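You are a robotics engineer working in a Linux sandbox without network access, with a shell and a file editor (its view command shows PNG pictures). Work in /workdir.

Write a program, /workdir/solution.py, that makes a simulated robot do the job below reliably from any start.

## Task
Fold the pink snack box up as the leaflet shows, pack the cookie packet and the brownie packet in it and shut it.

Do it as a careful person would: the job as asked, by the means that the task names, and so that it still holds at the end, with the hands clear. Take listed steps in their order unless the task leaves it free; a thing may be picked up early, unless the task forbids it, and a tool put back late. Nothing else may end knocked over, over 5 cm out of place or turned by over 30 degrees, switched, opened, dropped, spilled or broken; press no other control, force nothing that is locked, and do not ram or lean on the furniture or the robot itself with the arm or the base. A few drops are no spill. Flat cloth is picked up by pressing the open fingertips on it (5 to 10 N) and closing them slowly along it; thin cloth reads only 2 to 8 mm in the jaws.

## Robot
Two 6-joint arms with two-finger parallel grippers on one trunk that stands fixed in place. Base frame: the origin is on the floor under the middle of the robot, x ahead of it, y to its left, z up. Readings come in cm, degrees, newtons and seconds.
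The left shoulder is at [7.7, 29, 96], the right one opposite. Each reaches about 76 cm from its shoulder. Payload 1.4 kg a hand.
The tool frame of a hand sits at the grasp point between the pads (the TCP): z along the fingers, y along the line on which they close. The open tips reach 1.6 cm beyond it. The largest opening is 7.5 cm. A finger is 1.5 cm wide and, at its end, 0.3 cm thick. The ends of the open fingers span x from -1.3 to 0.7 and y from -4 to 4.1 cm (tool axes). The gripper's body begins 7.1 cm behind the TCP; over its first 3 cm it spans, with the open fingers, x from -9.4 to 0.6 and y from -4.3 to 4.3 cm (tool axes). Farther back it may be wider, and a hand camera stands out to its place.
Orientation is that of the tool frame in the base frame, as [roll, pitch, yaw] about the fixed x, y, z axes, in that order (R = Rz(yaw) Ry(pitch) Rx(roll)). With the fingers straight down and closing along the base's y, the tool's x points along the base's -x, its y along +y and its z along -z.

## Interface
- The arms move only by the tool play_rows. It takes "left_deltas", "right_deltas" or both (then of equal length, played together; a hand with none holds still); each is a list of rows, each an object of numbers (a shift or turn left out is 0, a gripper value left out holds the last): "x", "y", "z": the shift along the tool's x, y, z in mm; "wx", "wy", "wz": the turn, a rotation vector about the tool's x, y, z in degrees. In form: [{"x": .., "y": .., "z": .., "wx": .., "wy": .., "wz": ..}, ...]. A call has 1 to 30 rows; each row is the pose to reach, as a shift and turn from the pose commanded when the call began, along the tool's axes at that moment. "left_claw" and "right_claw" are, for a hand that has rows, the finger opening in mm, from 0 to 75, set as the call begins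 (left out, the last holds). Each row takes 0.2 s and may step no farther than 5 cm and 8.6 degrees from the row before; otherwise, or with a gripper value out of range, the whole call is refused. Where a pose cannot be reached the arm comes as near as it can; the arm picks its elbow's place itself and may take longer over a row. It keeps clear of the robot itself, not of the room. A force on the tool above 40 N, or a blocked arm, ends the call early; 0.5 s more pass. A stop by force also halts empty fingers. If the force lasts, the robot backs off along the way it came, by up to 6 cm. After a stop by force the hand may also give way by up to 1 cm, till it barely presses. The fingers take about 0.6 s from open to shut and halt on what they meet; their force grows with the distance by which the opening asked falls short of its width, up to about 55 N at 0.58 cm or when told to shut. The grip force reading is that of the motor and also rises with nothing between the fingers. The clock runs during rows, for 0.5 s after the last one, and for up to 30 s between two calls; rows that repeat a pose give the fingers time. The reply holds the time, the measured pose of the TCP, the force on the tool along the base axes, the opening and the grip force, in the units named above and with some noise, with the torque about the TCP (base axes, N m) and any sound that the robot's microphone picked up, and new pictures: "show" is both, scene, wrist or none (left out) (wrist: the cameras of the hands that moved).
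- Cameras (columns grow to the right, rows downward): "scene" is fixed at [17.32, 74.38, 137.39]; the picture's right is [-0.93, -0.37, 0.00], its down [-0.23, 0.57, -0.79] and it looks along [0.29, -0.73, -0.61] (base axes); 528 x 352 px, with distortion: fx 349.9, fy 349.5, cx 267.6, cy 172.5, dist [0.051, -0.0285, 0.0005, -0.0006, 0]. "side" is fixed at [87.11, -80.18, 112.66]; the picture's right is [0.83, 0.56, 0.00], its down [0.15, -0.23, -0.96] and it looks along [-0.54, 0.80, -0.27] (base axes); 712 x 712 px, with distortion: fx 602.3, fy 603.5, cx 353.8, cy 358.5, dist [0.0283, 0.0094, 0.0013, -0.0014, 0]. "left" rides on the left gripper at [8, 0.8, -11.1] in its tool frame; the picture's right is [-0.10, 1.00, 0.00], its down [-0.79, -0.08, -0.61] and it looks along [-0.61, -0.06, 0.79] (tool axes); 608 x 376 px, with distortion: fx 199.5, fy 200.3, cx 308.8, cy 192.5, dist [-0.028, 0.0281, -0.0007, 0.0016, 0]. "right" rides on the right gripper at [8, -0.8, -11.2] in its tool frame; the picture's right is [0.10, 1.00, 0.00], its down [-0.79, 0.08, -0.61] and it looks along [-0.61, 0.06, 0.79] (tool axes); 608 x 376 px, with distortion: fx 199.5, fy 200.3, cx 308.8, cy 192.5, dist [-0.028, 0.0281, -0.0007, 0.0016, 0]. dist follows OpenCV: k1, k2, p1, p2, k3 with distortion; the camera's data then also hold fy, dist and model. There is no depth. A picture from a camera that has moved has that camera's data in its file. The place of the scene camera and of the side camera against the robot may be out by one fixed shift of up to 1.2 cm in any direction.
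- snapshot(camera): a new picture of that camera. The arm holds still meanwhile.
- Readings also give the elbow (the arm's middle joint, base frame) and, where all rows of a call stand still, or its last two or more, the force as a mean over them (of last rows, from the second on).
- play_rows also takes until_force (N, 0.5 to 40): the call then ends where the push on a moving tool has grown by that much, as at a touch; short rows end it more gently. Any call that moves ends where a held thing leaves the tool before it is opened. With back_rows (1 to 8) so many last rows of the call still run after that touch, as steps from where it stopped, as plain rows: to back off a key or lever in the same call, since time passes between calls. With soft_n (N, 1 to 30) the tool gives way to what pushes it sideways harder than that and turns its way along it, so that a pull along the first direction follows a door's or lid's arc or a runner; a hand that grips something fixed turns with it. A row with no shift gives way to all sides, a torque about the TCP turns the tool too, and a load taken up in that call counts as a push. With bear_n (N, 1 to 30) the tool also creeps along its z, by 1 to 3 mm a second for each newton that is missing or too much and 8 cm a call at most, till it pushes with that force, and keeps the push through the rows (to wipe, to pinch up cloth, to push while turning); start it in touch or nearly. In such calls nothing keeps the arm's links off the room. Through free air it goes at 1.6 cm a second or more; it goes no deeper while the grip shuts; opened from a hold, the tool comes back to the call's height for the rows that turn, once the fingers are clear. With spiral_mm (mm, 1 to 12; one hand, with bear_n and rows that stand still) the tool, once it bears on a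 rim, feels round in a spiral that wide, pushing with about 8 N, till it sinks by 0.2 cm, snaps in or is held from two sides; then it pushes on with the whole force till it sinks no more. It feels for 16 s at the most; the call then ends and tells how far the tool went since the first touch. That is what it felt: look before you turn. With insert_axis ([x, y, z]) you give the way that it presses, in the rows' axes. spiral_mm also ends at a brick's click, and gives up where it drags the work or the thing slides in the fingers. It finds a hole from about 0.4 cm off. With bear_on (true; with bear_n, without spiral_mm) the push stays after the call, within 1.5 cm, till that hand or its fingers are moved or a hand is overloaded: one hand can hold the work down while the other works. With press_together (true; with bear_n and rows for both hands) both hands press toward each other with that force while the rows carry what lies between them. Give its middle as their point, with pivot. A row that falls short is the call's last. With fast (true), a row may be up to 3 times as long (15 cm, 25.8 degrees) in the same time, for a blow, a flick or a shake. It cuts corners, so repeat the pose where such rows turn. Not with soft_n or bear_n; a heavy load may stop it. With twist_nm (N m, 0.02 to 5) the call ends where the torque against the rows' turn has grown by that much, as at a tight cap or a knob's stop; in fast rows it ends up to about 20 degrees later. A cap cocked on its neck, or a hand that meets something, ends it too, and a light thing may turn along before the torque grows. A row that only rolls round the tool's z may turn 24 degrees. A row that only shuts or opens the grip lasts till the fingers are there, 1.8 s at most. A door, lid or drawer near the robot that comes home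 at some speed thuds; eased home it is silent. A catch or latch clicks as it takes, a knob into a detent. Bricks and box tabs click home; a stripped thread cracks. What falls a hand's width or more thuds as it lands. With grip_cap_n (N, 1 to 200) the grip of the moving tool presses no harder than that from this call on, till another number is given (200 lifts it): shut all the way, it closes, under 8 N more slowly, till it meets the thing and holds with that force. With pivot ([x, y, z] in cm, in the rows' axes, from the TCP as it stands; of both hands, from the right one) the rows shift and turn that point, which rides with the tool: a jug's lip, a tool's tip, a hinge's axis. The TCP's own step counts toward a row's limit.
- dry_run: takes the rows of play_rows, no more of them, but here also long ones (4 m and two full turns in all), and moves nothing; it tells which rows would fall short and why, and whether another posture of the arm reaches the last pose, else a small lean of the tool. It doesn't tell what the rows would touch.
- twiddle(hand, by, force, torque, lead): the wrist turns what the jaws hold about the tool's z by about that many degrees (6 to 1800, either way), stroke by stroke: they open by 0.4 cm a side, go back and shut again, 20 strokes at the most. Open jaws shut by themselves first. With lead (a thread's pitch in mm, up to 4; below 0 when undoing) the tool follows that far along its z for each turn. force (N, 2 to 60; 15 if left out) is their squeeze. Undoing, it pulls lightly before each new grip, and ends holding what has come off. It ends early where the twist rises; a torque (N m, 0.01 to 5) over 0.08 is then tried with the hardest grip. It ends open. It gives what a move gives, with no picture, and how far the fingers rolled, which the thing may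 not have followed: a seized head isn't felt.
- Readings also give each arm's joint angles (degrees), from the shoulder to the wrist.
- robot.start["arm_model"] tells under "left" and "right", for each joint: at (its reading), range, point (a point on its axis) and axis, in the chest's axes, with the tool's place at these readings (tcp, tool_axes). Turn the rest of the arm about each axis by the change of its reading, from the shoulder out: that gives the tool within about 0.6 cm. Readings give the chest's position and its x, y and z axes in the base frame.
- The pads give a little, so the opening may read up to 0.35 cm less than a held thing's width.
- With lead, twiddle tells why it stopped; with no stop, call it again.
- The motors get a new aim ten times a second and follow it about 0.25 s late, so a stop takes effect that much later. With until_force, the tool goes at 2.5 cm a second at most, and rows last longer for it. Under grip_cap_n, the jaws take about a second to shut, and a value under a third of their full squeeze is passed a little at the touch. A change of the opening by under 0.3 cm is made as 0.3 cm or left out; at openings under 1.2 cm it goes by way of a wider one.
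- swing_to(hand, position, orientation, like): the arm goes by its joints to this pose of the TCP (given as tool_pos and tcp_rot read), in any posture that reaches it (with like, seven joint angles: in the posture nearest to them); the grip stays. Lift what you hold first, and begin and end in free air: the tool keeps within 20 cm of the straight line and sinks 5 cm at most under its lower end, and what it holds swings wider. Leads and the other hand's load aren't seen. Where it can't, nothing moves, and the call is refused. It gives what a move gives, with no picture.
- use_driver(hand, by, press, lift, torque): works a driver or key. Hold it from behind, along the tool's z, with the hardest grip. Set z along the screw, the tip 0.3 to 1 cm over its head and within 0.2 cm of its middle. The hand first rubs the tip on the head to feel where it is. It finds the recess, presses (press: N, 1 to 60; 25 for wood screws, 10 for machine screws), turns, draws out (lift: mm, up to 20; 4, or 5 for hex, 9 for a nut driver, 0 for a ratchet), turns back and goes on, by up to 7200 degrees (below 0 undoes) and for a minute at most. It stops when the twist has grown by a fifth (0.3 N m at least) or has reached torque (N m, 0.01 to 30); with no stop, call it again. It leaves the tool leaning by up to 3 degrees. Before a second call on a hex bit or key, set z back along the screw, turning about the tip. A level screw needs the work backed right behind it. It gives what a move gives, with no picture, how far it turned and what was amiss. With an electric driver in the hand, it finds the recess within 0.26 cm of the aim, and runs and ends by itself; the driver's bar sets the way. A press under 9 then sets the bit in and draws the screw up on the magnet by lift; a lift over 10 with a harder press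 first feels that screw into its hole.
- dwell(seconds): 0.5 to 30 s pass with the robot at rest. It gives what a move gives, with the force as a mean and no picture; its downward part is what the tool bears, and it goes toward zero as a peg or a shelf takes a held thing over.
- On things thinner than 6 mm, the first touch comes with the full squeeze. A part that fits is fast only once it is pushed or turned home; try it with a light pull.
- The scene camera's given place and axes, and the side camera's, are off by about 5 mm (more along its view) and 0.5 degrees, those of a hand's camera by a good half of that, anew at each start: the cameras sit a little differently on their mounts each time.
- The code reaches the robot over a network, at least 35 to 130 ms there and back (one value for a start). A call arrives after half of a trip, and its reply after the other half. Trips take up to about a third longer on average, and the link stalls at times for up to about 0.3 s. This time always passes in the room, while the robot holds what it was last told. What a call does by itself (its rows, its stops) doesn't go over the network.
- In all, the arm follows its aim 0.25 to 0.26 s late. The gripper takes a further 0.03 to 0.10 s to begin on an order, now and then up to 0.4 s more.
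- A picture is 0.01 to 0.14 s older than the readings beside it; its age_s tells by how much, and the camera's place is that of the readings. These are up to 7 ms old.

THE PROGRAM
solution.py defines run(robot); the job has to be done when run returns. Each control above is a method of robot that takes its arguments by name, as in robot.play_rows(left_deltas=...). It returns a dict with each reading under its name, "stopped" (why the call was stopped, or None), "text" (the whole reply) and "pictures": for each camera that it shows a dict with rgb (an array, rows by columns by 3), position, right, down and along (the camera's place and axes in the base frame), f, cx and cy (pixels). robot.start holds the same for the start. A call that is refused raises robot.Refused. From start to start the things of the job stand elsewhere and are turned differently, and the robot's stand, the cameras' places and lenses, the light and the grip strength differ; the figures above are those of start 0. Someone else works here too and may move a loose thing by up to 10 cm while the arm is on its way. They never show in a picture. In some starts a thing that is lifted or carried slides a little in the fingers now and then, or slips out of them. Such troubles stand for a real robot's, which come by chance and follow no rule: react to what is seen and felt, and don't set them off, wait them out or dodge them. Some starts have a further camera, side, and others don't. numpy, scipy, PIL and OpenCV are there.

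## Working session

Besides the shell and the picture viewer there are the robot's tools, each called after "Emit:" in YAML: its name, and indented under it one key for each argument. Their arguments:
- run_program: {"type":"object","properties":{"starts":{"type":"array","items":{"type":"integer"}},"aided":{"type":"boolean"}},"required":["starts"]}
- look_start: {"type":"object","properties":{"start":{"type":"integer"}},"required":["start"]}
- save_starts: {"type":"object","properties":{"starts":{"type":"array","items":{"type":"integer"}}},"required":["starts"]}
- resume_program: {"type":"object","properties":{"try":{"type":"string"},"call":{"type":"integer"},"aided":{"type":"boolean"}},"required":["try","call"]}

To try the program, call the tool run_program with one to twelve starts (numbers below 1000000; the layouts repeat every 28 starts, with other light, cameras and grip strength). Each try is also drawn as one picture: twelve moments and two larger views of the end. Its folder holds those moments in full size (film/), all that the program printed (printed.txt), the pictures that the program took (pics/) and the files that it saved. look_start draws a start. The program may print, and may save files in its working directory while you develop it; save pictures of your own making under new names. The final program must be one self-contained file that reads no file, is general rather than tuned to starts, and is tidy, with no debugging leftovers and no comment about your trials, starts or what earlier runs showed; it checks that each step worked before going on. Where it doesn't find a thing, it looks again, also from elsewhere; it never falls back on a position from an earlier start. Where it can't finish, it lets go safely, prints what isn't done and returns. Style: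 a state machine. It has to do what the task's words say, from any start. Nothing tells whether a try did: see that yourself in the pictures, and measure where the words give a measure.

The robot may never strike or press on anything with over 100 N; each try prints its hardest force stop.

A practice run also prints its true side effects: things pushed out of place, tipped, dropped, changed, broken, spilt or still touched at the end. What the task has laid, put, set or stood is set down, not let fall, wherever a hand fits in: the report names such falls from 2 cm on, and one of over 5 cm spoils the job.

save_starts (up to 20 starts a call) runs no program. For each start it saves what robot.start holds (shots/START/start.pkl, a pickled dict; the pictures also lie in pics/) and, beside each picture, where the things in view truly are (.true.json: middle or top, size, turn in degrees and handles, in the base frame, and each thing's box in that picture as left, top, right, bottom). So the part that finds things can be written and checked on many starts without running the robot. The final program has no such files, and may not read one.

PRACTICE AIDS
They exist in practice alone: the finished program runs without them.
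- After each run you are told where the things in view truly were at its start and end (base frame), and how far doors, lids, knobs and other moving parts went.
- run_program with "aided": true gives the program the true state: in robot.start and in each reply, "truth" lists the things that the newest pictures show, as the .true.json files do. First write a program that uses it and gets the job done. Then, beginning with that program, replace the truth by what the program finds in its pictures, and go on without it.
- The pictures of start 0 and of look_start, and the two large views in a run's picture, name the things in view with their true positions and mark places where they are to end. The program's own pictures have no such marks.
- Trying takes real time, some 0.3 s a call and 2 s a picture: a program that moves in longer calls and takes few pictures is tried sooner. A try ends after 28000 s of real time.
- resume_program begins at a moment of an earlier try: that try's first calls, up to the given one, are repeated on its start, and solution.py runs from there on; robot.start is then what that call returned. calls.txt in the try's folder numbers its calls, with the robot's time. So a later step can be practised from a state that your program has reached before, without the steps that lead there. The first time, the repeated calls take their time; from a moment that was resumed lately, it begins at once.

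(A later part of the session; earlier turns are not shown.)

```bash
cd /workdir; sed -n 1,480p src/job.py
```

```text
# ---------------------------------------------------------------- choosing poses
ORIGIN = np.zeros(3)
OUTLINE_POINTS = RIM_POINT[(RIM_JOINED < 0) & ~RIM_SLOT][::3]
CREASE = 0.85    # N cm that a centimetre of crease resists with


def heading(azimuth, dip):
    return np.array([cos(dip) * cos(azimuth), cos(dip) * sin(azimuth), -sin(dip)])


def azimuth(v):
    return math.degrees(math.atan2(v[1], v[0]))


def hands(azimuths, dips, roll=30):
    """Tool axes with the fingers pointing each of these ways, at every roll."""
    return [aim(heading(a, d), heading(a, d - 90)) @ rot(UP, r) for a in azimuths for d in dips for r in range(0, 360, roll)]


def placed(point, R, at=TIP, force=ORIGIN):
    """The step with these axes that has this point of the tool at that point."""
    return Step(pose(R, point - R @ at), force, at)


def lowest(R):
    """The part of the shut fingertips that meets a level surface first."""
    x, y = np.clip(-R[2, :2] / 0.15, -1, 1)
    return np.array([0.75 * x - 0.05, 0.3 * y, 1.6])


def against(frames, push, angle, R):
    """The step at which a finger, its tip behind the push's point, just touches the panels' outside."""
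    *point, force = (value(angle) if callable(value) else value for value in (*push.point, push.force))
    ks = [NAMES.index(n) for n in push.panels]
    F, balls = frames[ks[0]], hand_balls(push.opening)[:FINGER_BALLS]
    finger = -math.copysign(1, R[:, 1] @ F[:3, 2])
    step = placed(apply(F, (*point, 0)), R, TIP + (0, finger * push.opening / 2, 0), F[:3, 2] * force)
    balls = balls[balls[:, 1] * finger > 0] if push.opening else balls
    P = apply(inv(F) @ step.T, balls[:, :3])
    beside = np.maximum((P[:, :2] @ FENCES[ks, :, :2].transpose(0, 2, 1) + FENCES[ks, None, :, 2]).max(-1).min(0), 0)
    over = beside < balls[:, 3]
    return step.moved(-F[:3, 2] * (P[over, 2] + np.sqrt(balls[over, 3] ** 2 - beside[over] ** 2)).max())


def between(keys, values, at):
    """The tool axes at this place between the keys."""
    k = np.interp(at, keys, np.arange(len(keys)))
    i = min(int(k), len(keys) - 2)
    return blend(pose(values[i]), pose(values[i + 1]), k - i)[:3, :3]


def cheapest(costs, links):
    """The cheapest way to pick one of each layer, and what it costs."""
    total, before = costs[0], []
    for cost, link in zip(costs[1:], links):
        ways = total[:, None] + link
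        total = cost + ways.min(0)
        before.append(ways.argmin(0))
    chain = [int(total.argmin())]
    for best in before[::-1]:
        chain.insert(0, int(best[chain[0]]))
    return chain, total.min()


def span(a, b, size):
    return np.linspace(a, b, max(2, math.ceil(abs(b - a) / size) + 1))


def ramp(angles, values):
    return lambda angle: np.interp(angle, angles, values)


# What is pushed, where, the box's state at each angle, and how hard. With an opening, the panel lies between the
# fingers. Sway lists other angles that the back wall may take meanwhile.
Push = collections.namedtuple('Push', 'panels point state force opening sway', defaults=[0.0, ()])
# A flap that is rolled over: where along its crease, the hand's tilt along it, the camera's side and the first lean.
Roll = collections.namedtuple('Roll', 'flap place tilt camera lean')


# ---------------------------------------------------------------- the job
class Job:
    def __init__(self, robot):
        self.rig = Rig(robot)
        self.world = self.rig.world
        self.grips, self.snacks, self.views, self.sights, self.locked = {}, {}, [], [], []

    def step(self, point, R, at=TIP, force=ORIGIN):
        """A step given in the box's frame."""
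        B = self.world.box()
        return placed(apply(B, point), B[:3, :3] @ R, np.asarray(at, float), B[:3, :3] @ force)

    def imagine(self, place=None, tip=None, **angles):
        """The estimate as it would be with the box placed, tipped or folded otherwise."""
        x = self.world.x.copy()
        if place is not None:
            x[World.PLACE] = place
        if tip is not None:
            x[World.TIP] = tip
        for name, angle in angles.items():
            x[self.world.index(name)] = angle
        return x

    @contextlib.contextmanager
    def supposing(self, x):
        """Plan as if the box, with the hands that grip it, were in this state."""
        real = self.world.x, {arm: arm.supposed for arm in self.rig.arms.values()}
        for side, name in self.grips.items():
            self.rig.arms[side].supposed = self.world.frames(x)[NAMES.index(name)] @ self.grip_pose(side)
        self.world.x = x
        try:
            yield
        finally:
            self.world.x = real[0]
            for arm, T in real[1].items():
                arm.supposed = T

    def frames(self, **changes):
        return self.world.frames(self.imagine(**changes))

    def level(self):
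        """The axes of the box as it would stand flat on the table."""
        return rot(UP, self.world.x[World.PLACE][2])

    def choose(self, side, options, other=None):
        """Of options (cost, poses, result) the result with the least cost and trouble, and that sum."""
        other = self.rig.arms[OTHER[side]].balls() if other is None else other
        strain = self.rig.arms[side].strain
        bounded = [(cost + max(strain(T) for T, *_ in poses), cost, poses, result) for cost, poses, result in options]
        best, least = None, np.inf
        for bound, cost, poses, result in sorted(bounded, key=lambda option: option[0]):
            if bound >= least:
                break
            worst = 0.0
            for T, opening, frames, *near in poses:
                worst = max(worst, self.rig.trouble(side, T, opening, frames, *near or [other]))
                if cost + worst >= least:
                    break
            else:
                best, least = result, cost + worst
                chosen = poses  #D
        explain(self, side, least, chosen, other)  #D
        return best, least

    def plan_push(self, side, push, keys, first=None):
        """Tool axes for a push at these angles, so that the arm has room all the way and turns little; and the trouble."""
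        arm, other, level = self.rig.arms[side], self.rig.arms[OTHER[side]].balls(), self.level()
        lids, on_lid = [self.frames(back=a) for a in push.sway], CARRIES[NAMES.index('lid')][:, None, None]
        trouble = lambda step, frames: self.rig.trouble(side, step.T, push.opening, [frames] + [np.where(on_lid, F, frames) for F in lids], other)
        layers, costs, joints = [], [], []
        for angle in keys:
            frames, options = self.world.frames(push.state(angle)), []
            normal = frames[NAMES.index(push.panels[0])][:3, 2]
            for R in [first] if first is not None and not layers else PUSH_AXES:
                _, across, facing = normal @ level @ R
                if facing > -0.5 and (abs(across) > 0.65 or not push.opening) or R is first:
                    step = against(frames, push, angle, level @ R)
                    cost = (max(-facing - (0.2 if push.opening else 0.1), facing - 0.75 - 0.25 * abs(normal[2]), 0) / 0.4) ** 2
                    cost += step.force @ step.force * (1 - facing ** 2) / 40
                    options.append((arm.strain(step.T), cost, step, R, np.sign(across) * push.opening))
            options.sort(key=lambda option: option[0])
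            options = options[:max(20, sum(option[0] < 1.5 for option in options))]
            entering = not layers and not push.opening
            costs.append(np.array([cost + max(trouble(step, frames), entering and trouble(step.back(ENTRY), frames))
                                   for _, cost, step, _, _ in options]))
            joints.append([(*solve_arm(side, step.T)[0] * (1, 1, 1, 1, 1, 0.7), 100 * finger) for _, _, step, _, finger in options])
            layers.append([option[3] for option in options])
        links, tried = [(cdist(a, b) / 70) ** 2 for a, b in zip(joints, joints[1:])], {}
        for _ in range(150):
            chain, total = cheapest(costs, links)
            axes = [layer[i] for layer, i in zip(layers, chain)]
            new = [link for link in zip(itertools.count(), chain, chain[1:]) if link not in tried]
            for k, i, j in new:
                worst = max(trouble(self.push_step(push, a, between(keys, axes, a)), self.world.frames(push.state(a)))
                            for a in np.linspace(keys[k], keys[k + 1], 5)[1:-1])
                tried[k, i, j] = extra = max(2 * worst - costs[k][i] - costs[k + 1][j], 0)
                links[k][i, j] += extra
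                if extra > 1:
                    links[k] += 0.1 * extra * np.outer(*(np.exp(-(cdist(q, [q[n]])[:, 0] / 40) ** 2) for q, n in zip(joints[k:], (i, j))))
            if not new:
                break
        explain(self, side, total, [(self.push_step(push, a, between(keys, axes, a)).T, push.opening, self.world.frames(push.state(a))) for a in span(keys[0], keys[-1], 7)], other)  #D
        poses = [(self.push_step(push, a, between(keys, axes, a)), self.world.frames(push.state(a))) for a in span(keys[0], keys[-1], 7)]
        return axes, max(itertools.starmap(trouble, poses + [(poses[0][0].back(ENTRY), poses[0][1])] * (not push.opening)))

    def push_step(self, push, angle, axes, loaded=False):
        step = against(self.world.frames(push.state(angle)), push, angle, self.level() @ axes)
        return step if loaded else step.pushing(ORIGIN)

    def pusher(self, side, push, keys, first=None):
        """A function that gives the steps of this push from one angle to another; only a rising one bears its force."""
        axes = self.make_room(side, lambda: self.plan_push(side, push, keys, first))
        return lambda a, b: [self.push_step(push, c, between(keys, axes, c), b > a) for c in span(a, b, 7)]

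    def wait(self, seconds):
        for part in np.diff(span(0, seconds, 30)):
            self.rig.take(self.rig.robot.dwell(seconds=max(float(part), 0.5)))

    def look(self, *cameras, otherwise=(), least=0.4):
        """Bring the estimate up to date; gives the share of the box's edges that show where they should."""
        fit, self.views = self.rig.look(*cameras, otherwise=otherwise)
        report(self.rig, fit, self.views)  #D
        need(fit['share'] >= least or fit['seen'].sum() < 25, 'the box is not as it should be')
        return fit['share']

    def unmoved(self, side):
        """Look whether the box still lies where it was."""
        before = self.world.box()
        self.world.loosen(0.3, 1)
        self.look(side, least=0.5)
        return np.abs(apply(before, OUTLINE_POINTS) - apply(self.world.box(), OUTLINE_POINTS)).max() < 2.5

    def vantage(self, side, X):
        """Bring this hand's camera to where it sees these points well."""
        rig, frames = self.rig, self.world.frames()
        arm, other = rig.arms[side], rig.arms[OTHER[side]].balls()
        middle, lens, options = X.mean(0), self.world.lens[side][:3, 3], []
        now = solve_arm(side, arm.goal.T)[0]
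        for R in hands(range(0, 360, 45), (80, 62, 45), 45):
            eye = middle - R @ (-0.25, 0, 0.97) * 23
            T = pose(R, eye - R @ lens)
            if arm.strain(T) < 0.5:
                seen = (first_hit(frames, eye, X)[1] > 0.96) & ~hidden(other, eye, X)
                turn = np.linalg.norm((solve_arm(side, T)[0] - now) * SWEEP)
                options.append((3 * (1 - seen.mean()) + (turn / 60) ** 2 + R[2, 2] + 1, [(T, arm.opening, frames)], T))
        if options:
            rig.travel(side, self.choose(side, options)[0])

    def survey(self, side, names, otherwise=(), least=0.4):
        """Look at these panels from where they show well."""
        mine = np.isin(RIM_PANEL, [NAMES.index(n) for n in names])
        F = self.world.frames()[RIM_PANEL[mine]]
        self.vantage(side, np.einsum('nij,nj->ni', F[:, :3, :3], RIM_POINT[mine])[::3] + F[::3, :3, 3])
        return self.look(side, otherwise=otherwise, least=least)

    # ------------------------------------------------------------ holding
    def press(self, side, step, force, above=2.5):
        """Hold the card down with the shut fingertips."""
        self.rig.travel(side, step.moved(above * UP), 0)
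        self.rig.settle(side, 0.25)
        self.rig.move({side: [step.moved(0.2 * UP).pushing(-1.5 * UP), step.pushing(-force * UP)]}, speed=3.5)
        brief(self.rig, side, 'press')  #D

    def unpress(self, side):
        free = self.rig.arms[side].goal.pushing(ORIGIN)
        self.rig.move({side: [free, free.moved(2.5 * UP)]}, speed=6)

    def shut_on(self, side, name):
        self.rig.move({}, claws={side: 0}, rest=2, grip_cap_n=200)
        brief(self.rig, side, 'shut')  #D
        self.grips[side] = name
        need(self.rig.arms[side].opening > 0.1, 'the fingers have missed the card')

    def grip_pose(self, side):
        return inv(self.world.frames()[NAMES.index(self.grips[side])]) @ self.rig.arms[side].pose()

    def carry(self, states, speed=5.0, turn=25.0, riders=()):
        """Take the panels that the hands grip through these states of the box."""
        frames, grips = [self.world.frames(x) for x in states], {side: self.grip_pose(side) for side in self.grips}
        paths = {side: [Step(F[NAMES.index(self.grips[side])] @ G, at=ORIGIN) for F in frames] for side, G in grips.items()}
        for side in riders:
            goal = self.rig.arms[side].goal
            paths[side] = [Step(F[0] @ inv(self.world.box()) @ goal.T, goal.force, goal.at) for F in frames]
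        self.rig.move(paths, speed, turn)
        self.world.suppose(states[-1])
        for side in grips: brief(self.rig, side, 'carried')  #D
        need(all(self.rig.arms[side].opening > 0.1 for side in grips), 'the card has slipped out of the fingers')

    def let_go(self, *sides, opening=2.5, back=5.5):
        self.rig.insist({}, claws=dict.fromkeys(sides, opening), grip_cap_n=200)
        self.rig.insist({side: self.rig.arms[side].goal.back(back) for side in sides}, speed=6)
        for side in sides:
            self.grips.pop(side, None)

    # ------------------------------------------------------------ getting to know the table
    def begin(self):
        self.sights = [self.rig.view(camera, self.rig.reply if camera in self.rig.reply.get('pictures', ()) else None) for camera in CAMERAS]
        return 'find_blank'

    def find_blank(self):
        """Seek the flat blank all over the table, with the fixed camera and, failing that, with all three."""
        world, views = self.world, self.sights[:1]
        for attempt in range(3):
            T, share = world.locate(views, 'box', pose(None, (48, 8, world.x[World.TABLE])), 52, 0.6, range(0, 360, 4))
            if share > 0.5:
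                break
            self.park(*list(BASE)[:attempt + 1])
            views = [self.rig.view(camera) for camera in CAMERAS]
        need(share > 0.5, 'the blank is not to be seen')
        place = *T[:2, 3], azimuth(T[:, 0])
        for i, value, spread in zip(itertools.count(World.PLACE.start), place, (3, 3, 4)):
            world.forget(i, value, spread)
        fit = world.fit(views[:1], 12)
        if fit['share'] > 0.6:
            world.accept(fit, views[:1])
        report(self.rig, fit, views[:1])  #D
        return 'calibrate'

    def calibrate(self):
        """Look at the blank with each hand turned three ways; this shows the errors of its joints and its camera."""
        rig = self.rig
        for side in ('right', 'left'):
            self.park(OTHER[side])
            for twist, height, opening in ((0, 12, 7.5), (55, 9, 0), (-55, 9, 7.5)):
                middle, frames, options = self.world.box()[:3, 3], self.world.frames(), []
                way = azimuth(middle - BASE[side])
                for dip, short in itertools.product((82, 72, 62, 52, 45), (0, 4, 8, 12)):
                    R = aim(heading(way, dip), heading(way, dip + 90)) @ rot(UP, twist)
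                    T = pose(R, middle + height * UP - R[:, 0] * (3, 3, 0) - short * heading(way, 0))
                    options.append((((82 - dip) / 50) ** 2 + (short / 8) ** 2, [(T, opening, frames)], T))
                rig.travel(side, self.choose(side, options)[0], opening)
                if self.look(side, least=0) < 0.6:
                    self.sights[0] = rig.view('scene')
                    return 'find_blank'
                self.sights += self.views
        return 'map_table'

    def map_table(self):
        """Find the packets, and the room that there is to work in."""
        world = self.world
        plane = pose(None, (48, -5, world.x[World.TABLE] + BOARD + SNACK_MIDDLE))
        self.sights.append(self.rig.view('scene'))
        for name in SNACKS:
            self.snacks[name], share = world.locate(self.sights, name, plane, 42, 0.45, range(0, 180, 12))
            spotted(self, name, self.sights[3], self.snacks[name], share)  #D
            if share < 0.3:
                self.find_snack(name)
        self.mind_snacks()
        a, b = (T[:3, 3] for T in self.snacks.values())
        self.rig.table, self.sights = Table(world, self.sights, pose(rot(UP, azimuth(b - a)), (a + b) / 2)), []
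        mapped(self)  #D
        return 'lift_ear'

    # ------------------------------------------------------------ the first grip
    def park(self, *sides):
        for side in sides:
            if np.linalg.norm(self.rig.arms[side].goal.T[:3, 3] - PARK[side][:3, 3]) > 1:
                self.rig.travel(side, PARK[side])

    def ear_step(self, ear, axes, angle, inside=0.0, below=0.0, force=ORIGIN):
        """The step with the outer finger's face at the end of this ear; the force is along and across the ear."""
        s = SIGN[ear[-1]]
        along, across = np.array([s * cos(angle), 0, sin(angle)]), np.array([-s * sin(angle), 0, cos(angle)])
        point = (s * 8.5, -8.3, 0) + 5.7 * along - (s * inside, 0, below)
        at = (lowest(axes)[0], np.sign(axes[0, 1] * s) * EAR_OPENING / 2, 1.6)
        return self.step(point, axes, at, -force[0] * along + force[1] * across)

    def plan_ear(self):
        """The ear, the hand and its axes, and the other hand's press, with which the first fold is easiest."""
        plans, flat = [], self.world.frames()
        for ear, side in itertools.product(('ear_fL', 'ear_fR'), BASE):
            s, options = SIGN[ear[-1]], []
            for tilt, camera in itertools.product((0, -10, 10, -20, 20, -30, 30), (-1, 1)):
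                axes = rot((0, s, 0), 7) @ aim((0, sin(tilt), -cos(tilt)), (0, camera, 0))
                steps = [self.ear_step(ear, axes, a, below=b) for a, b in ((0, -0.2), (100, 1.5), (100, -2))]
                options.append(((tilt / 30) ** 2, [(p.T, EAR_OPENING, flat) for p in steps], (axes, steps)))
            (axes, steps), cost = self.choose(side, options, FAR_AWAY)
            plans.append((cost + 0.6 * (ear != 'ear_fL') + 0.3 * (side == 'right'), ear, side, axes, steps))
        best, least = None, np.inf
        for cost, ear, side, axes, steps in sorted(plans, key=lambda plan: plan[0]):
            if cost >= least:
                break
            holder, options = OTHER[side], []
            for u, v in itertools.product((2, 5.5), (0, 4.5, 8)):
                point = apply(self.world.box(), (-SIGN[ear[-1]] * u, v - 8.3, CARD))
                way = azimuth(point - BASE[holder])
                for R in hands((way - 40, way, way + 40), (78, 68, 58, 48), 45):
                    step = placed(point, R, lowest(R))
                    options.append((((1 + R[2, 2]) / 0.3) ** 2 + 0.04 * v + 0.02 * u, [(step.pushing(-12 * UP), 0, flat)], (step, v)))
            (step, v), more = self.choose(holder, options, np.vstack([arm_balls(side, p.T, EAR_OPENING) for p in steps]))
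            if cost + more < least:
                best, least = (ear, side, axes, step, 10 + 0.6 * v), cost + more
        print('plan_ear', best[:2], round(least, 2), best[2][:, 2], 'holder', apply(inv(self.world.box()) @ best[3].T, TIP), best[3].T[:3, 2])  #D
        return best

    def lift_ear(self):
        """One hand holds the blank down. The other lifts an ear by friction on its end and bends it up as a handle."""
        rig = self.rig
        ear, side, axes, hold, force = self.plan_ear()
        at = functools.partial(self.ear_step, ear, axes)
        self.park(OTHER[side])
        rig.travel(side, at(0, -0.5, -7), EAR_OPENING)
        if not self.unmoved(side):
            return 'lift_ear'
        self.press(OTHER[side], hold, force)
        rig.move({side: at(0, -0.5, -2.5)}, speed=6)
        self.world.loosen(0.2, 0.7)
        self.look(side)
        rig.move({side: at(0, -0.5, -0.9)}, speed=3)
        rig.settle(side)
        low = rig.touch(side, at(0, -0.5))
        brief(rig, side, f'touch {low:.2f}')  #D
        rig.move({side: [at(0, 0, low, (2.0, -1.5)), at(0, 0, low, (3.5, -0.5))]}, speed=2, rest=2)
        brief(rig, side, 'push')  #D
        rig.move({side: [at(a, 0, low, (3.5 - a / 40, min(0.9, a / 14))) for a in range(3, 52, 4)]}, speed=2, rest=3)
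        brief(rig, side, 'lift')  #D
        rig.move({side: [at(40, -0.6, low), at(25, -1.0, low), at(22, -0.9, low + 1.4)]}, speed=4)
        brief(rig, side, 'off')  #D
        rig.move({side: at(22, 0, low + 1.4, (2.5, 0))}, speed=2, rest=2)
        rig.move({side: [at(a, 0, low + 1.4, (max(3.3 - a / 25, 0), 0.9)) for a in range(26, 103, 4)]}, speed=3, rest=10)
        brief(rig, side, 'stand')  #D
        rig.move({side: [at(a, 0, low + 1.4) for a in (85, 70, 55)] + [at(45, -0.8, 0), at(45, -0.8, -5)]}, speed=7)
        self.unpress(OTHER[side])
        self.world.expect(8.0, **{ear: 55})
        self.world.loosen(0.3, 1.5)
        self.look(side, otherwise=[self.imagine(**{ear: 5})])
        return 'place_blank' if self.world.angle(ear) > 35 else 'lift_ear'

    # ------------------------------------------------------------ moving the blank
    def crowding(self, places, x, margin):
        """For each of these places of a box so folded, how far it would lack the margin to other things, or support."""
        table, F = self.rig.table, (inv(self.world.box(x)) @ self.world.frames(x))[RIM_PANEL[::4]]
        P = np.einsum('nij,nj->ni', F[:, :3, :3], RIM_POINT[::4]) + F[:, :3, 3]
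        turn, middle = np.exp(1j * np.radians(places[:, 2:])), (places[:, :2] @ (1, 1j))[:, None]
        low, P = P[:, 2] < 3.5, P @ (1, 1j, 0) * turn + middle
        P = np.stack([P.real, P.imag], -1)
        flat = x[self.world.index('front')] < 30
        borne = np.r_[OUTLINE[0] @ (1, 1j), np.array([-8.5 - 7.5j, -11.8j, 8.5 - 7.5j]) * flat] * turn + middle
        return np.maximum.reduce([margin - table.at(table.to_board, P[:, low]).min(1), 1 - table.at(table.to_tall, P).min(1),
                                  2 * (table.edge + 0.5 - borne.real.min(1)), 0 * places[:, 0]])

    def places(self, yaw, slope, x, margin):
        """The box's place and others, how crowded each is and how ill it suits the hands: best at yaw + slope * y."""
        now = x[World.PLACE]
        goals = np.vstack([now, grid(np.arange(32, 55), np.arange(-2, 36), np.arange(-124, -70, 4))])
        goals[:, 2] += 360 * np.round((now[2] - goals[:, 2]) / 360)
        ahead, left, turn = goals.T
        reach = cdist(goals[:, :2], [base[:2] for base in BASE.values()]).max(1)
        faults = ((ahead - 41) / 5, np.maximum(38 - ahead, 0) / 1.5, np.maximum(reach - 50, 0) / 5, (left - 4) / 20,
                  ((turn - yaw - slope * left + 180) % 360 - 180) / 6)
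        return goals, self.crowding(goals, x, margin), np.square(faults).sum(0) + np.abs((goals - now) / (30, 30, 60)).sum(1)

    def way_to(self, yaw, slope, x=None, margin=1.2, worth=1.0):
        """The way to a free place that both hands reach well, if going there is worth while."""
        x = self.world.x if x is None else x
        goals, crowding, cost = self.places(yaw, slope, x, margin)
        cost += 6 * crowding
        cost[0] -= worth
        print('way', goals[0].round(), '->', goals[cost.argmin()].round(), cost[0].round(1), cost.min().round(1))  #D
        return self.way(goals[cost.argmin()], x)

    def way(self, goal, x):
        """Places that lead a box so folded from where it is to this goal, round what is in the way."""
        now, shifts = x[World.PLACE], grid(*[np.arange(-12, 13, 1.5)] * 2, [0])
        stages = span(0, 1, 1 / max(np.abs((goal - now) / (2, 2, 4)).max(), 1))
        layers = [now + s * (goal - now) + (shifts if 0 < s < 1 else np.zeros((1, 3))) for s in stages]
        chain, _ = cheapest([3 * self.crowding(places, x, 1.5) ** 2 for places in layers],
                            [(cdist(a[:, :2], b[:, :2]) / 3) ** 2 for a, b in zip(layers, layers[1:])])
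        way = [places[i] for places, i in zip(layers, chain)][1:]
        if self.crowding(np.array(way), x, 1.2).max() > 0.5: print('crowded', self.crowding(np.array(way), x, 1.2).round(1))  #D
        return way

    def is_at(self, place):
        return np.abs(place - self.world.x[World.PLACE]).max() < 0.5

    def pinches(self, name, depths, places, leans):
        """Ways to take a panel by its faces, as tool poses in the panel's frame."""
        k = NAMES.index(name)
        out = cross(AXIS[k], UP) * -1
        for r, v, lean, camera in itertools.product(depths, places, leans, (-1, 1)):
            z = -cos(lean) * out - sin(lean) * np.abs(AXIS[k])
            yield pose(aim(z, camera * cross(UP, z)), PIVOT[k] + r * out + v * np.abs(AXIS[k])), r, v, lean

    def take(self, side, name, G, depth=3.0):
        """Bring the open fingers so deep round this panel and shut them."""
        rig = self.rig
        step = lambda: Step(self.world.frames()[NAMES.index(name)] @ G, at=ORIGIN)
        rig.travel(side, step().back(depth + 3), PINCH_OPENING)
        self.look(side)
        rig.move({side: step().back(depth + 0.5)}, speed=5)
        rig.settle(side, 0.2)
        rig.move({side: step()}, speed=4)
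        brief(rig, side, 'round')  #D
        self.shut_on(side, name)
        self.world.loosen(0.4, 2)
        self.world.expect(5.0, **{name: self.world.angle(name)})
        self.look(side)

    def flat_place(self):
```

```bash
cd /workdir; sed -n 480,900p src/job.py
```

```text
    def flat_place(self):
        """Where the box would lie with its front crease set down."""
        crease = apply(self.world.box(), (0, -HALF_Y, 0)) + HALF_Y * self.level()[:, 1]
        return np.array([*crease[:2], self.world.x[World.PLACE][2]])

    def tipped(self, place, tip, front, back=2.0):
        """The base tipped up about the front crease, or about the front wall's free edge where that is lower."""
        raised = max(tip - front, 0)
        shift = (HALF_Y * (cos(tip) - 1) + WALL * (cos(raised) - 1)) * np.array([-sin(place[2]), cos(place[2]), 0])
        return self.imagine(place + shift, (tip, 0, HALF_Y * sin(tip) + WALL * sin(raised)), front=front, back=back)

    def place_blank(self):
        """Drag the blank by its ear to the working place; take the ear so that it can also raise the front wall."""
        way = self.way_to(*FLAT_YAW)
        drag = [self.imagine(place) for place in way]
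        ends = [(drag[:n], 1.5 + 6 * (1 - n / len(drag))) for n in sorted({math.ceil(len(drag) * s / 6) for s in range(1, 7)})]
        plans = []
        for ear, side in itertools.product(('ear_fL', 'ear_fR'), BASE):
            if self.world.angle(ear) < 35:
                continue
            k, options, now = NAMES.index(ear), [], self.world.frames()
            tasks = [(states, cost, False) for states, cost in ends]
            if (ear, side) == ('ear_fL', 'left'):
                tasks.append((drag + [self.tipped(way[-1], LIFT_TIP, self.world.angle('front') - SAG)], 0, True))
            for (states, cost, raising), upright in itertools.product(tasks, (85, 65)):
                for x in states:
                    x[self.world.index(ear)] = upright
                last = states[-1] if raising else self.imagine(states[-1][World.PLACE], **{ear: EAR_REST})
                frames = [self.world.frames(x) for x in [last] + states[::-1][:3] + states[:-3:2]]
                for G, r, _, _ in self.pinches(ear, (4.3,), (-8.9,), range(-40, 31, 7)):
                    poses = [(F[k] @ G, 0.3, F) for F in frames] + [(now[k] @ G, PINCH_OPENING, now)]
                    poses += [(Step(F[k] @ G).back(5.5), 0, F) for F in (now, frames[0])[:2 - raising]]
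                    options.append((cost + (85 - upright) / 100, poses, (ear, side, G, upright, raising, min(len(states), len(way)))))
            plans.append(self.choose(side, options, FAR_AWAY))
        (ear, side, G, upright, raising, count), cost = min(plans, key=lambda plan: plan[1])
        print('place', ear, side, G[:3, 2], upright, raising, count, len(way), round(cost, 2))  #D
        self.park(OTHER[side])
        self.take(side, ear, G)
        self.carry([self.imagine(**{ear: a}) for a in span(self.world.angle(ear), upright, 10)])
        self.carry([self.imagine(place) for place in way[:count]], speed=7)
        self.world.loosen(0.5, 2)
        self.look(side)
        if raising:
            return 'prop_lid'
        self.carry([self.imagine(**{ear: a}) for a in span(upright, EAR_REST, 10)])
        self.let_go(side)
        self.world.expect(6.0, **{ear: EAR_REST - 2})
        self.world.loosen(0.5, 2)
        self.look(side)
        return 'lift_ear' if count == len(way) and self.world.angle('ear_fL') < 35 else 'place_blank'

    # ------------------------------------------------------------ front and back wall
    @staticmethod
    def fork(state, force):
        """The push of the right hand's open fingers round the lid's wing."""
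        return Push(('wingR', 'lid'), (8.4, 18.5), state, force, 7.0)

    def prop_lid(self):
        """Tip the blank up by its ear, put a finger of the right hand under the lid and set the blank down on it."""
        rig, place, front = self.rig, self.flat_place(), self.world.angle('front')
        under = self.fork(lambda a: self.tipped(place, a, front, 0), 0)
        both = self.fork(lambda a: self.imagine(place, ORIGIN, back=max(a, 2 * LOW_TIP)) if a > 0 else
                         self.tipped(place, *[max(-a, LOW_TIP)] * 2), 1.2)
        self.fork_axes = self.plan_push('right', both, (-80, -45, -LOW_TIP, 60, FORK_BEND))[0][2]
        prop = self.push_step(under, PROP_TIP, self.fork_axes)
        rig.travel('right', prop.moved(self.level() @ (6.5, 0, 0)), under.opening)
        self.carry([self.tipped(place, a, front - SAG, -2) for a in span(0, LIFT_TIP, 6)])
        rig.move({'right': prop}, speed=5)
        brief(rig, 'right', 'under')  #D
        self.carry([self.tipped(place, PROP_TIP, front)])
        self.carry([self.imagine(ear_fL=a) for a in span(self.world.angle('ear_fL'), 60, 8)])
        self.let_go('left')
        self.world.suppose(self.tipped(place, PROP_TIP - 1, front - 1), self.tipped(place, PROP_TIP + 2, front - 1))
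        self.world.expect(6.0, ear_fL=58)
        self.world.expect(1.5, front=front - 1, back=1)
        self.world.loosen(0.5, 2, 2)
        self.survey('left', ('front', 'base'), [self.tipped(place, 0, front, 0)])
        need(self.world.x[World.TIP][0] > PROP_TIP / 2, 'the lid does not rest on the finger')
        return 'raise_front' if front < 22 else 'raise_back'

    def raise_front(self):
        """With the front wall held flat, raise the rest of the blank nearly upright, so that their crease takes the bend."""
        rig, place, options = self.rig, self.flat_place(), []
        tilt = self.fork(lambda a: self.tipped(place, a, a, min(a / 8, 5)), 0.8)
        for u, top in itertools.product((-3, 0, 3), (88, 78, 68)):
            sweep = [self.world.frames(tilt.state(a)) for a in span(top, PROP_TIP, 8)]
            for R in hands((30, 50, 70, 90, 110), (75, 65, 55, 45), 30):
                step = placed(apply(sweep[0][1], (u, -8.6, CARD)), self.level() @ R, lowest(R))
                poses = [(step.pushing(-11 * UP), 0, sweep), (step.moved(3 * UP), 0, self.world.frames())]
                options.append(((88 - top) / 20 + (R[2, 2] + 1) * 2, poses, (step, top)))
        (step, top), _ = self.choose('left', options)
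        self.press('left', step, 11, 3.5)
        push = self.pusher('right', tilt, span(PROP_TIP, top, 30), self.fork_axes)
        rig.move({'right': push(PROP_TIP + 2, top)}, speed=8, rest=6)
        brief(rig, 'right', f'tipped {top}')  #D
        rig.move({'right': push(top, PROP_TIP + 4)}, speed=9)
        free = rig.arms['left'].goal.pushing(ORIGIN)
        rig.move({'left': [free, free.moved(self.level() @ (0, 0.4, 2.0))]}, speed=1.5)
        rig.move({'left': free.moved(self.level() @ (0, 1.5, 6.0)), 'right': self.push_step(tilt, LOW_TIP, self.fork_axes)}, speed=5)
        self.world.suppose(self.tipped(place, LOW_TIP, 0.47 * top), self.tipped(place, LOW_TIP + 3, 0.47 * top))
        self.world.expect(6.0, front=0.47 * top)
        self.world.loosen(0.7, 2.5, 1.5)
        self.survey('left', ('front', 'base'), [self.tipped(place, 0, 0.47 * top, 0), self.tipped(place, LOW_TIP, 0)])
        need(self.world.angle('front') > 22, 'the front wall has not risen')
        need(self.world.x[World.TIP][0] > LOW_TIP / 3, 'the lid has come off the finger')
        return 'raise_back'

    def hold_down(self, side, points, states, force, above=2.5):
        """Press on the best of these points of the flat card, clear of the box in all these states."""
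        frames, options = [self.world.frames(x) for x in states], []
        for (n, point), R in itertools.product(enumerate(points), hands((-20, 0, 20, 45, 70, 90), (80, 70, 60, 50), 30)):
            step = placed(apply(frames[0][0], (*point, CARD)), self.level() @ R, lowest(R))
            options.append(((R[2, 2] + 1) * 4 + 0.4 * n, [(step.pushing(-force * UP), 0, frames)], step))
        self.press(side, self.choose(side, options)[0], force, above)

    def raise_back(self):
        """With the base held down, raise the lid and the back wall."""
        rig, place = self.rig, self.flat_place()
        lift = self.fork(lambda a: self.imagine(tip=ORIGIN, back=a, lid=0, wingR=0), 1.5)
        self.hold_down('left', ((-4.5, -0.5), (-3, -0.5), (-5, -2)), [self.imagine(place, ORIGIN, back=a) for a in span(FORK_BEND + 3, 10, 8)], 12, 3)
        self.world.suppose(self.imagine(place))
        self.world.level()
        self.world.expect(4.0, back=1.5 * LOW_TIP)
        self.world.expect(2.0, lid=3, wingR=3)
        self.world.loosen(0.4, 1.5)
        self.look('left')
        push = self.pusher('right', lift, (2 * LOW_TIP, 55, 90, FORK_BEND), self.fork_axes)
        rig.move({'right': push(2 * LOW_TIP, FORK_BEND)}, speed=7)
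        self.wait(5)
        brief(rig, 'right', 'forked')  #D
        rig.move({'right': push(FORK_BEND, 58)}, speed=8)
        rig.move({'right': rig.arms['right'].goal.moved(self.level() @ (6.5, 0, 1.5))}, speed=8)
        self.world.expect(6.0, back=62)
        self.world.expect(2.5, lid=1, wingR=0)
        self.world.loosen(0.5, 3)
        self.unpress('left')
        self.survey('left', ('base', 'back', 'ear_bL'), [self.imagine(back=0)])
        need(self.world.angle('back') > 45, 'the back wall has not risen')
        return 'set_back'

    def set_back(self):
        """Push the lid far over the base, so that the back wall springs back to upright."""
        rig, first = self.rig, self.world.angle('back') - 7
        self.hold_down('left', FLAP_POINTS, [self.imagine(back=a) for a in span(first, BACK_BEND, 6)], 14)
        down = Push(('back', 'lid', 'wingR', 'ear_bR'), (5.5, ramp((first + 5, 118), (18.5, 10.0))),
                    lambda a: self.imagine(back=a, lid=0), ramp((70, 100, 118, 135, 150), (0.5, 1.8, 4.5, 7, 13)))
        push = self.pusher('right', down, span(first, BACK_BEND, 38))
        start = push(first, first)[0]
        rig.travel('right', start.back(ENTRY), 0)
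        rig.move({'right': start}, speed=7)
        rig.move({'right': push(first, 125)}, speed=6)
        brief(rig, 'right', 'half')  #D
        rig.move({'right': push(125, BACK_BEND)}, speed=4)
        self.wait(9)
        brief(rig, 'right', 'held')  #D
        rig.move({'right': push(BACK_BEND, 80)}, speed=8)
        self.world.expect(7.0, back=90)
        self.world.expect(3.0, lid=2)
        self.world.expect(8.0, ear_bL=-22, ear_bR=-22)
        self.world.loosen(0.5, 3)
        self.survey('right', ('front', 'back', 'ear_bR'), [self.imagine(back=first + 7)])
        need(self.world.angle('back') > 80, 'the back wall does not stay upright')
        return 'take_front'

    def hold(self, side, force=7.0):
        """Press the gripped box onto the table."""
        self.rig.move({side: self.rig.arms[side].goal.pushing(-force * UP)})

    def plan_grip(self, side, name, places, states, opening):
        """The best of the ways to take this wall from above, given states that the box is to go through; and its cost."""
        k, options = NAMES.index(name), []
        frames = [self.world.frames(x) for x in states]
        for G, _, v, lean in self.pinches(name, (4.0 if name == 'front' else 4.8,), places, [SIDE[side] * a for a in (15, 25, 35, 45)]):
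            poses = [(F[k] @ G, opening, F) for F in frames] + [(frames[0][k] @ G @ pose(None, (0, 0, -5)), opening, frames[0])]
            options.append((((abs(lean) - 35) / 25) ** 2 + 0.1 * (5 - abs(v)), poses, G))
        return self.choose(side, options)

    def take_front(self):
        """With the base held down, the right hand pushes the front wall upright with one finger and shuts on it."""
        rig, rest = self.rig, self.world.angle('front')
        upright = self.imagine(front=90)
        if not rig.arms['left'].goal.force.any():
            self.hold_down('left', FLAP_POINTS, [self.world.x, upright], 14)
        G = self.plan_grip('right', 'front', (4, 5), [upright], SCOOP_OPENING)[0]
        top = Step(self.world.frames(upright)[NAMES.index('front')] @ G, at=ORIGIN)

        def scoop(a, before=0.0, force=0.0):
            shift = (0, SCOOP_OPENING / 2 - WALL * cos(a) - CARD / 2 - before, min(WALL * sin(a) - 4.0, 0))
            return top.moved(self.level() @ shift).pushing(self.level() @ (0, force * sin(a), force * cos(a)))
        rig.travel('right', scoop(rest, 1.2).back(6.5), SCOOP_OPENING)
        self.look('right')
        top = Step(self.frames(front=90)[NAMES.index('front')] @ G, at=ORIGIN)
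        rest = self.world.angle('front')
        rig.move({'right': scoop(rest, 1.0)}, speed=5)
        rig.move({'right': [scoop(a, 0, 3.0) for a in span(rest, 65, 5)]}, speed=3)
        brief(rig, 'right', 'scooped')  #D
        self.shut_on('right', 'front')
        rig.move({'right': top})
        self.unpress('left')
        self.world.expect(3.0, front=90)
        self.world.loosen(0.4, 1.5)
        self.look('left', 'right')
        return 'fold_ears'

    # ------------------------------------------------------------ ears and side walls
    def slide(self, holder, way, *riders):
        """Slide the held box along this way; the riders keep their poses on it."""
        if self.is_at(way[-1]):
            return
        self.hold(holder, 0)
        self.carry([self.imagine(place) for place in way], speed=7, riders=riders)
        self.hold(holder)
        self.world.loosen(0.5, 2)
        self.look(holder, *riders)

    def make_room(self, side, plan, enough=1.3):
        """Give this hand's plan. Where it has trouble, the other hand first slides the box to a better place."""
        holder, (result, trouble) = OTHER[side], plan()
        if trouble < enough or self.grips.get(holder) not in ('front', 'outerL', 'outerR'):
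            return result
        goals, crowding, cost = self.places(*WALL_YAW, self.world.x, 1.2)
        cost, tried, i = cost / 3 + 4 * crowding, [(trouble - 0.3, 0, result)], 0
        while min(tried)[0] > enough and len(tried) < 9:
            cost += min(trouble, 5) * np.exp(-np.square((goals - goals[i]) / (5, 7, 11)).sum(1))
            i = cost.argmin()
            with self.supposing(self.imagine(goals[i])):
                result, trouble = plan()
                trouble = max(trouble, self.rig.trouble(holder, self.rig.arms[holder].pose(), 0.3, self.world.frames(), FAR_AWAY))
            tried.append((trouble + crowding[i] + 1e-3 * len(tried), i, result))
        print('room', *[f'{goals[i].round().astype(int)} {t:.1f}' for t, i, _ in tried])  #D
        _, i, result = min(tried)
        if i:
            self.park(side)
            self.slide(holder, self.way(goals[i], self.world.x))
        return result

    def fold_ear(self, side, ear, top, seconds):
        """Sweep an ear round far beyond square, so that it springs back to square."""
        rig, s = self.rig, SIGN[ear[-1]]
        push = Push((ear,), (s * 12.8, 8.3 * (1 if 'b' in ear else -1)), lambda a: self.imagine(**{ear: a}), 1.2, sway=(81, 92))
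        first = self.world.angle(ear) - 15
        steps = self.pusher(side, push, span(first, top, 45))
        rig.travel(side, steps(first, first)[0].back(ENTRY), 0)
        self.look(side)
        rig.move({side: steps(first, first)[0]}, speed=6)
        rig.move({side: steps(first, top)}, speed=6, turn=40)
        brief(rig, side, 'swept')  #D
        self.wait(seconds)
        rig.move({side: steps(top, 70)}, speed=7, turn=40)
        self.world.expect(8.0, **{ear: 92})
        if 'b' in ear:
            self.world.expect(6.0, back=72)
        self.world.loosen(0.3, 1)
        self.survey(side, (ear,))
        brief(rig, side, 'rest')  #D

    def fold_ears(self):
        """While one hand holds the front wall, the other folds in the two ears on its side."""
        holder = next(iter(self.grips))
        side = OTHER[holder]
        for ear in ('ear_b' + side[0].upper(), 'ear_f' + side[0].upper()):
            for _ in range(2):
                if self.world.angle(ear) < EAR_DONE:
                    self.fold_ear(side, ear, 158, 4)
            need(self.world.angle(ear) > EAR_DONE - 5, 'an ear does not stay folded in')
        return 'hand_over' if side == 'left' else 'square_back'

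    def hand_over(self):
        G = self.make_room('left', lambda: self.plan_grip('left', 'front', (-3, -4, -5), [self.world.x, self.rolled(1)], PINCH_OPENING), 2)
        self.take('left', 'front', G)
        self.hold('right', 0)
        self.let_go('right')
        self.hold('left')
        return 'fold_ears'

    def square_back(self):
        """Folding the ears leaves the back wall leaning out; push it upright again."""
        rig, first = self.rig, self.world.angle('back') - 6
        lean = Push(('lid', 'wingR'), (6.0, 17.5), lambda a: self.imagine(back=a, lid=0), ramp((80, 95), (0.4, 1.0)))
        push = self.pusher('right', lean, (first, 95))
        start = push(first, first)[0]
        rig.travel('right', start.back(ENTRY), 0)
        rig.move({'right': start}, speed=8)
        rig.move({'right': push(first, 95)}, speed=6, rest=5)
        brief(rig, 'right', 'squared')  #D
        rig.move({'right': push(95, 76)}, speed=4)
        brief(rig, 'right', 'left')  #D
        self.world.expect(2.5, back=86, lid=1)
        return 'fold_side'

    def rolled(self, s):
        """The box rolled about its other side's crease, so that the flap on this side is off the table."""
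        other = {'outer' + ('L' if s > 0 else 'R'): ROLL} if self.world.angle('outer' + ('L' if s > 0 else 'R')) < 45 else {}
        return self.imagine(tip=(0, -s * ROLL, HALF_X * sin(ROLL)), **other)

    def bent(self, name, angle):
        """The estimate with this flap bent so far; an inner wall shares the bend with its wall's top."""
        if name.startswith('inner'):
            top = min(0.75 * angle, 25 + 0.4 * angle, 65)
            return self.imagine(**{'outer' + name[-1]: 90, 'top' + name[-1]: top, name: angle - top})
        return self.imagine(**{name: angle})

    def roll_axes(self, roll, lean):
        """The tool axes that straddle a flap's crease, in the frame of the panel that carries it."""
        k = NAMES.index(roll.flap)
        along, out = np.abs(AXIS[k]), -cross(AXIS[k], UP)
        return rot(AXIS[k], -lean) @ aim(sin(roll.tilt) * along - cos(roll.tilt) * out, roll.camera * along)

    def rolling(self, roll, angle, force=0.0):
        """The step and opening at which one fingertip bends a flap so far while the other is behind its wall."""
        k, frames = NAMES.index(roll.flap), self.world.frames(self.bent(roll.flap, angle))
        inner = roll.flap.startswith('inner')
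        wall, flap = frames[NAMES.index('outer' + roll.flap[-1] if inner else 'lid')], frames[k]
        point = PIVOT[k] + roll.place * np.abs(AXIS[k]) - (3.8 if inner else 3.0) * cross(AXIS[k], UP)
        tip = apply(flap, point - (CARD / 2 + 0.45 * max(cos(angle), 0)) * UP)
        opening = max(apply(inv(wall), tip)[2], 0) + np.interp(angle, (100, 140, 180), (1.0, 0.3, 0.05))
        R = self.roll_axes(roll, np.interp(angle, (0, 80), (roll.lean, 0)))
        at = np.array([0, np.sign(R[2, 1]) * opening / 2, 1.6])
        return placed(tip, wall[:3, :3] @ R, at, force * flap[:3, 2]), opening

    def roll_poses(self, roll, angles, force):
        return [(*self.rolling(roll, a, force), self.world.frames(self.bent(roll.flap, a))) for a in angles]

    def roll_over(self, rolls, angles, force, lift=0.0):
        """Roll flaps over their creases and squeeze them against the panels that carry them."""
        rig = self.rig
        for angle in angles:
            steps, openings = zip(*(self.rolling(roll, angle, force) for roll in rolls.values()))
            rig.insist(dict(zip(rolls, steps)), claws=dict(zip(rolls, openings)), speed=4, rest=0)
            for side in rolls: brief(rig, side, f'roll {angle}')  #D
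        steps = {side: self.rolling(roll, 180)[0].moved(lift * UP) for side, roll in rolls.items()}
        rig.insist(steps, claws=dict.fromkeys(rolls, 0), speed=1.5, rest=3, grip_cap_n=20)
        for side in rolls: brief(rig, side, 'shut')  #D

    def fold_side(self):
        """Push a side flap upright, roll its inner wall over the ears and squeeze it home."""
        rig, holder = self.rig, next(iter(self.grips))
        side = OTHER[holder]
        s, S = SIDE[side], side[0].upper()
        outer, inner = 'outer' + S, 'inner' + S
        flap = Push((inner,), (s * 18.4, 0), lambda a: self.imagine(**{outer: a}), 1.4)

        def raising(roll, lean, a, loaded=False):
            R = rot((0, -s, 0), 90) @ self.roll_axes(roll, np.interp(a, (20, 90), (lean, roll.lean)))
            return self.push_step(flap._replace(point=(s * 18.4, roll.place)), a, R, loaded)

        def plan():
            options = []
            for tilt, v, lean in itertools.product((22, 30, 38, 46), (0, -1), (50, 40, 32)):
                roll = Roll(inner, v, tilt, -1, 22)
                with self.supposing(self.imagine(goal)):
                    poses = [(*p, rig.arms[holder].balls()) for p in self.roll_poses(roll, (0, 50, 110, 175), 3.5)]
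                poses += [(raising(roll, lean, a).T, 0, self.frames(**{outer: a})) for a in (20, 55)]
                poses.append((raising(roll, lean, 20).moved(self.level() @ (s * 2.5, 0, 0)), 0, self.world.frames()))
                options.append((tilt / 100 - 0.1 * v + (50 - lean) / 40, poses, (roll, lean)))
            return self.choose(side, options)
        goal = self.way_to(*WALL_YAW, self.imagine(**{outer: 90}), 2.5)[-1] if side == 'right' else None
        roll, lean = self.make_room(side, plan, 2)
        print('side', roll, lean)  #D
        under = lambda: raising(roll, lean, 20)
        rig.travel(side, under().moved(self.level() @ (s * 3.5, 0, 0.6)).back(4), 0)
        self.look(side)
        flat = self.world.x.copy()
        self.hold(holder, 0)
        start = under()
        self.carry([self.rolled(s)])
        rig.move({side: [start.moved(self.level() @ (s * 3.3, 0, 0.6)), start]}, speed=5)
        brief(rig, side, 'under')  #D
        self.carry([flat])
        self.hold(holder, 8)
        rig.move({side: [raising(roll, lean, a, True) for a in span(20, 88, 7)]}, speed=6)
        brief(rig, side, 'outer')  #D
        if side == 'right':
            self.world.expect(4.0, outerR=86)
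            self.world.expect(3.0, topR=2, innerR=2)
            self.slide(holder, self.way(goal, self.world.x), side)
        rig.clicks = 0
        self.roll_over({side: roll}, WALL_KEYS, 3.3, 0.7)
        self.world.suppose(self.bent(inner, 180))
        self.grips[side] = outer
        self.home = rig.arms[side].goal.pushing(ORIGIN)
        return 'lock_side'

    def lock_side(self):
        """Squeeze the inner wall home and draw it down, so that its tabs click into their slots."""
        rig, (holder, side) = self.rig, self.grips
        home, S = self.home, side[0].upper()

        def squeeze(path, force, opening=0):
            rig.insist({side: path}, claws={side: opening}, speed=2, rest=3, grip_cap_n=force)
            brief(rig, side, f'lock {force}')  #D
        for attempt, (grip, pull) in enumerate(((6, 11), (10, 16), (4, 9))):
            if attempt:
                squeeze(home.moved(-0.9 * UP), 25)
                squeeze(home, 25, 1.8)
            if rig.clicks < 2:
                squeeze(home, 200 if rig.arms[side].opening > 1.1 else 25)
            if rig.clicks < 2:
                squeeze([home.pushing(-3 * UP), home.moved(-0.7 * UP).pushing(-pull * UP)], grip)
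            if rig.clicks >= 2:
                break
        squeeze(home.moved(-0.7 * UP), 30)
        need(rig.clicks >= 2, 'the tabs of a side wall have not clicked home')
        squeeze(home.moved(-0.5 * UP), 200, 2.6)
        self.locked.append(S)
        self.world.expect(0.2, **{n + S: angle for n, angle in LOCKED.items()})
        self.world.expect(2.0 if side == 'right' else 0.2, front=88.5, back=88.5)
        self.world.loosen(0.4, 1.5)
        squeeze(home, 200)
        self.hold(holder, 0)
        self.let_go(holder, back=7)
        self.hold(side)
        return 'fold_side' if side == 'right' else 'place_box'

    def place_box(self):
        """Slide the open box by its left wall to where it is to be packed and shut."""
        loose, ways = [name for name in SNACKS if not self.packed(name)], []
        for margin in (2.5, 5, 8, 11) if loose else (1.2,):
            way = self.way_to(*LID_YAW, margin=margin, worth=1 if self.grips else 3)
            with self.supposing(self.imagine(way[-1])):
                cost = max((self.plan_snack(name)[1] for name in loose), default=0)
```

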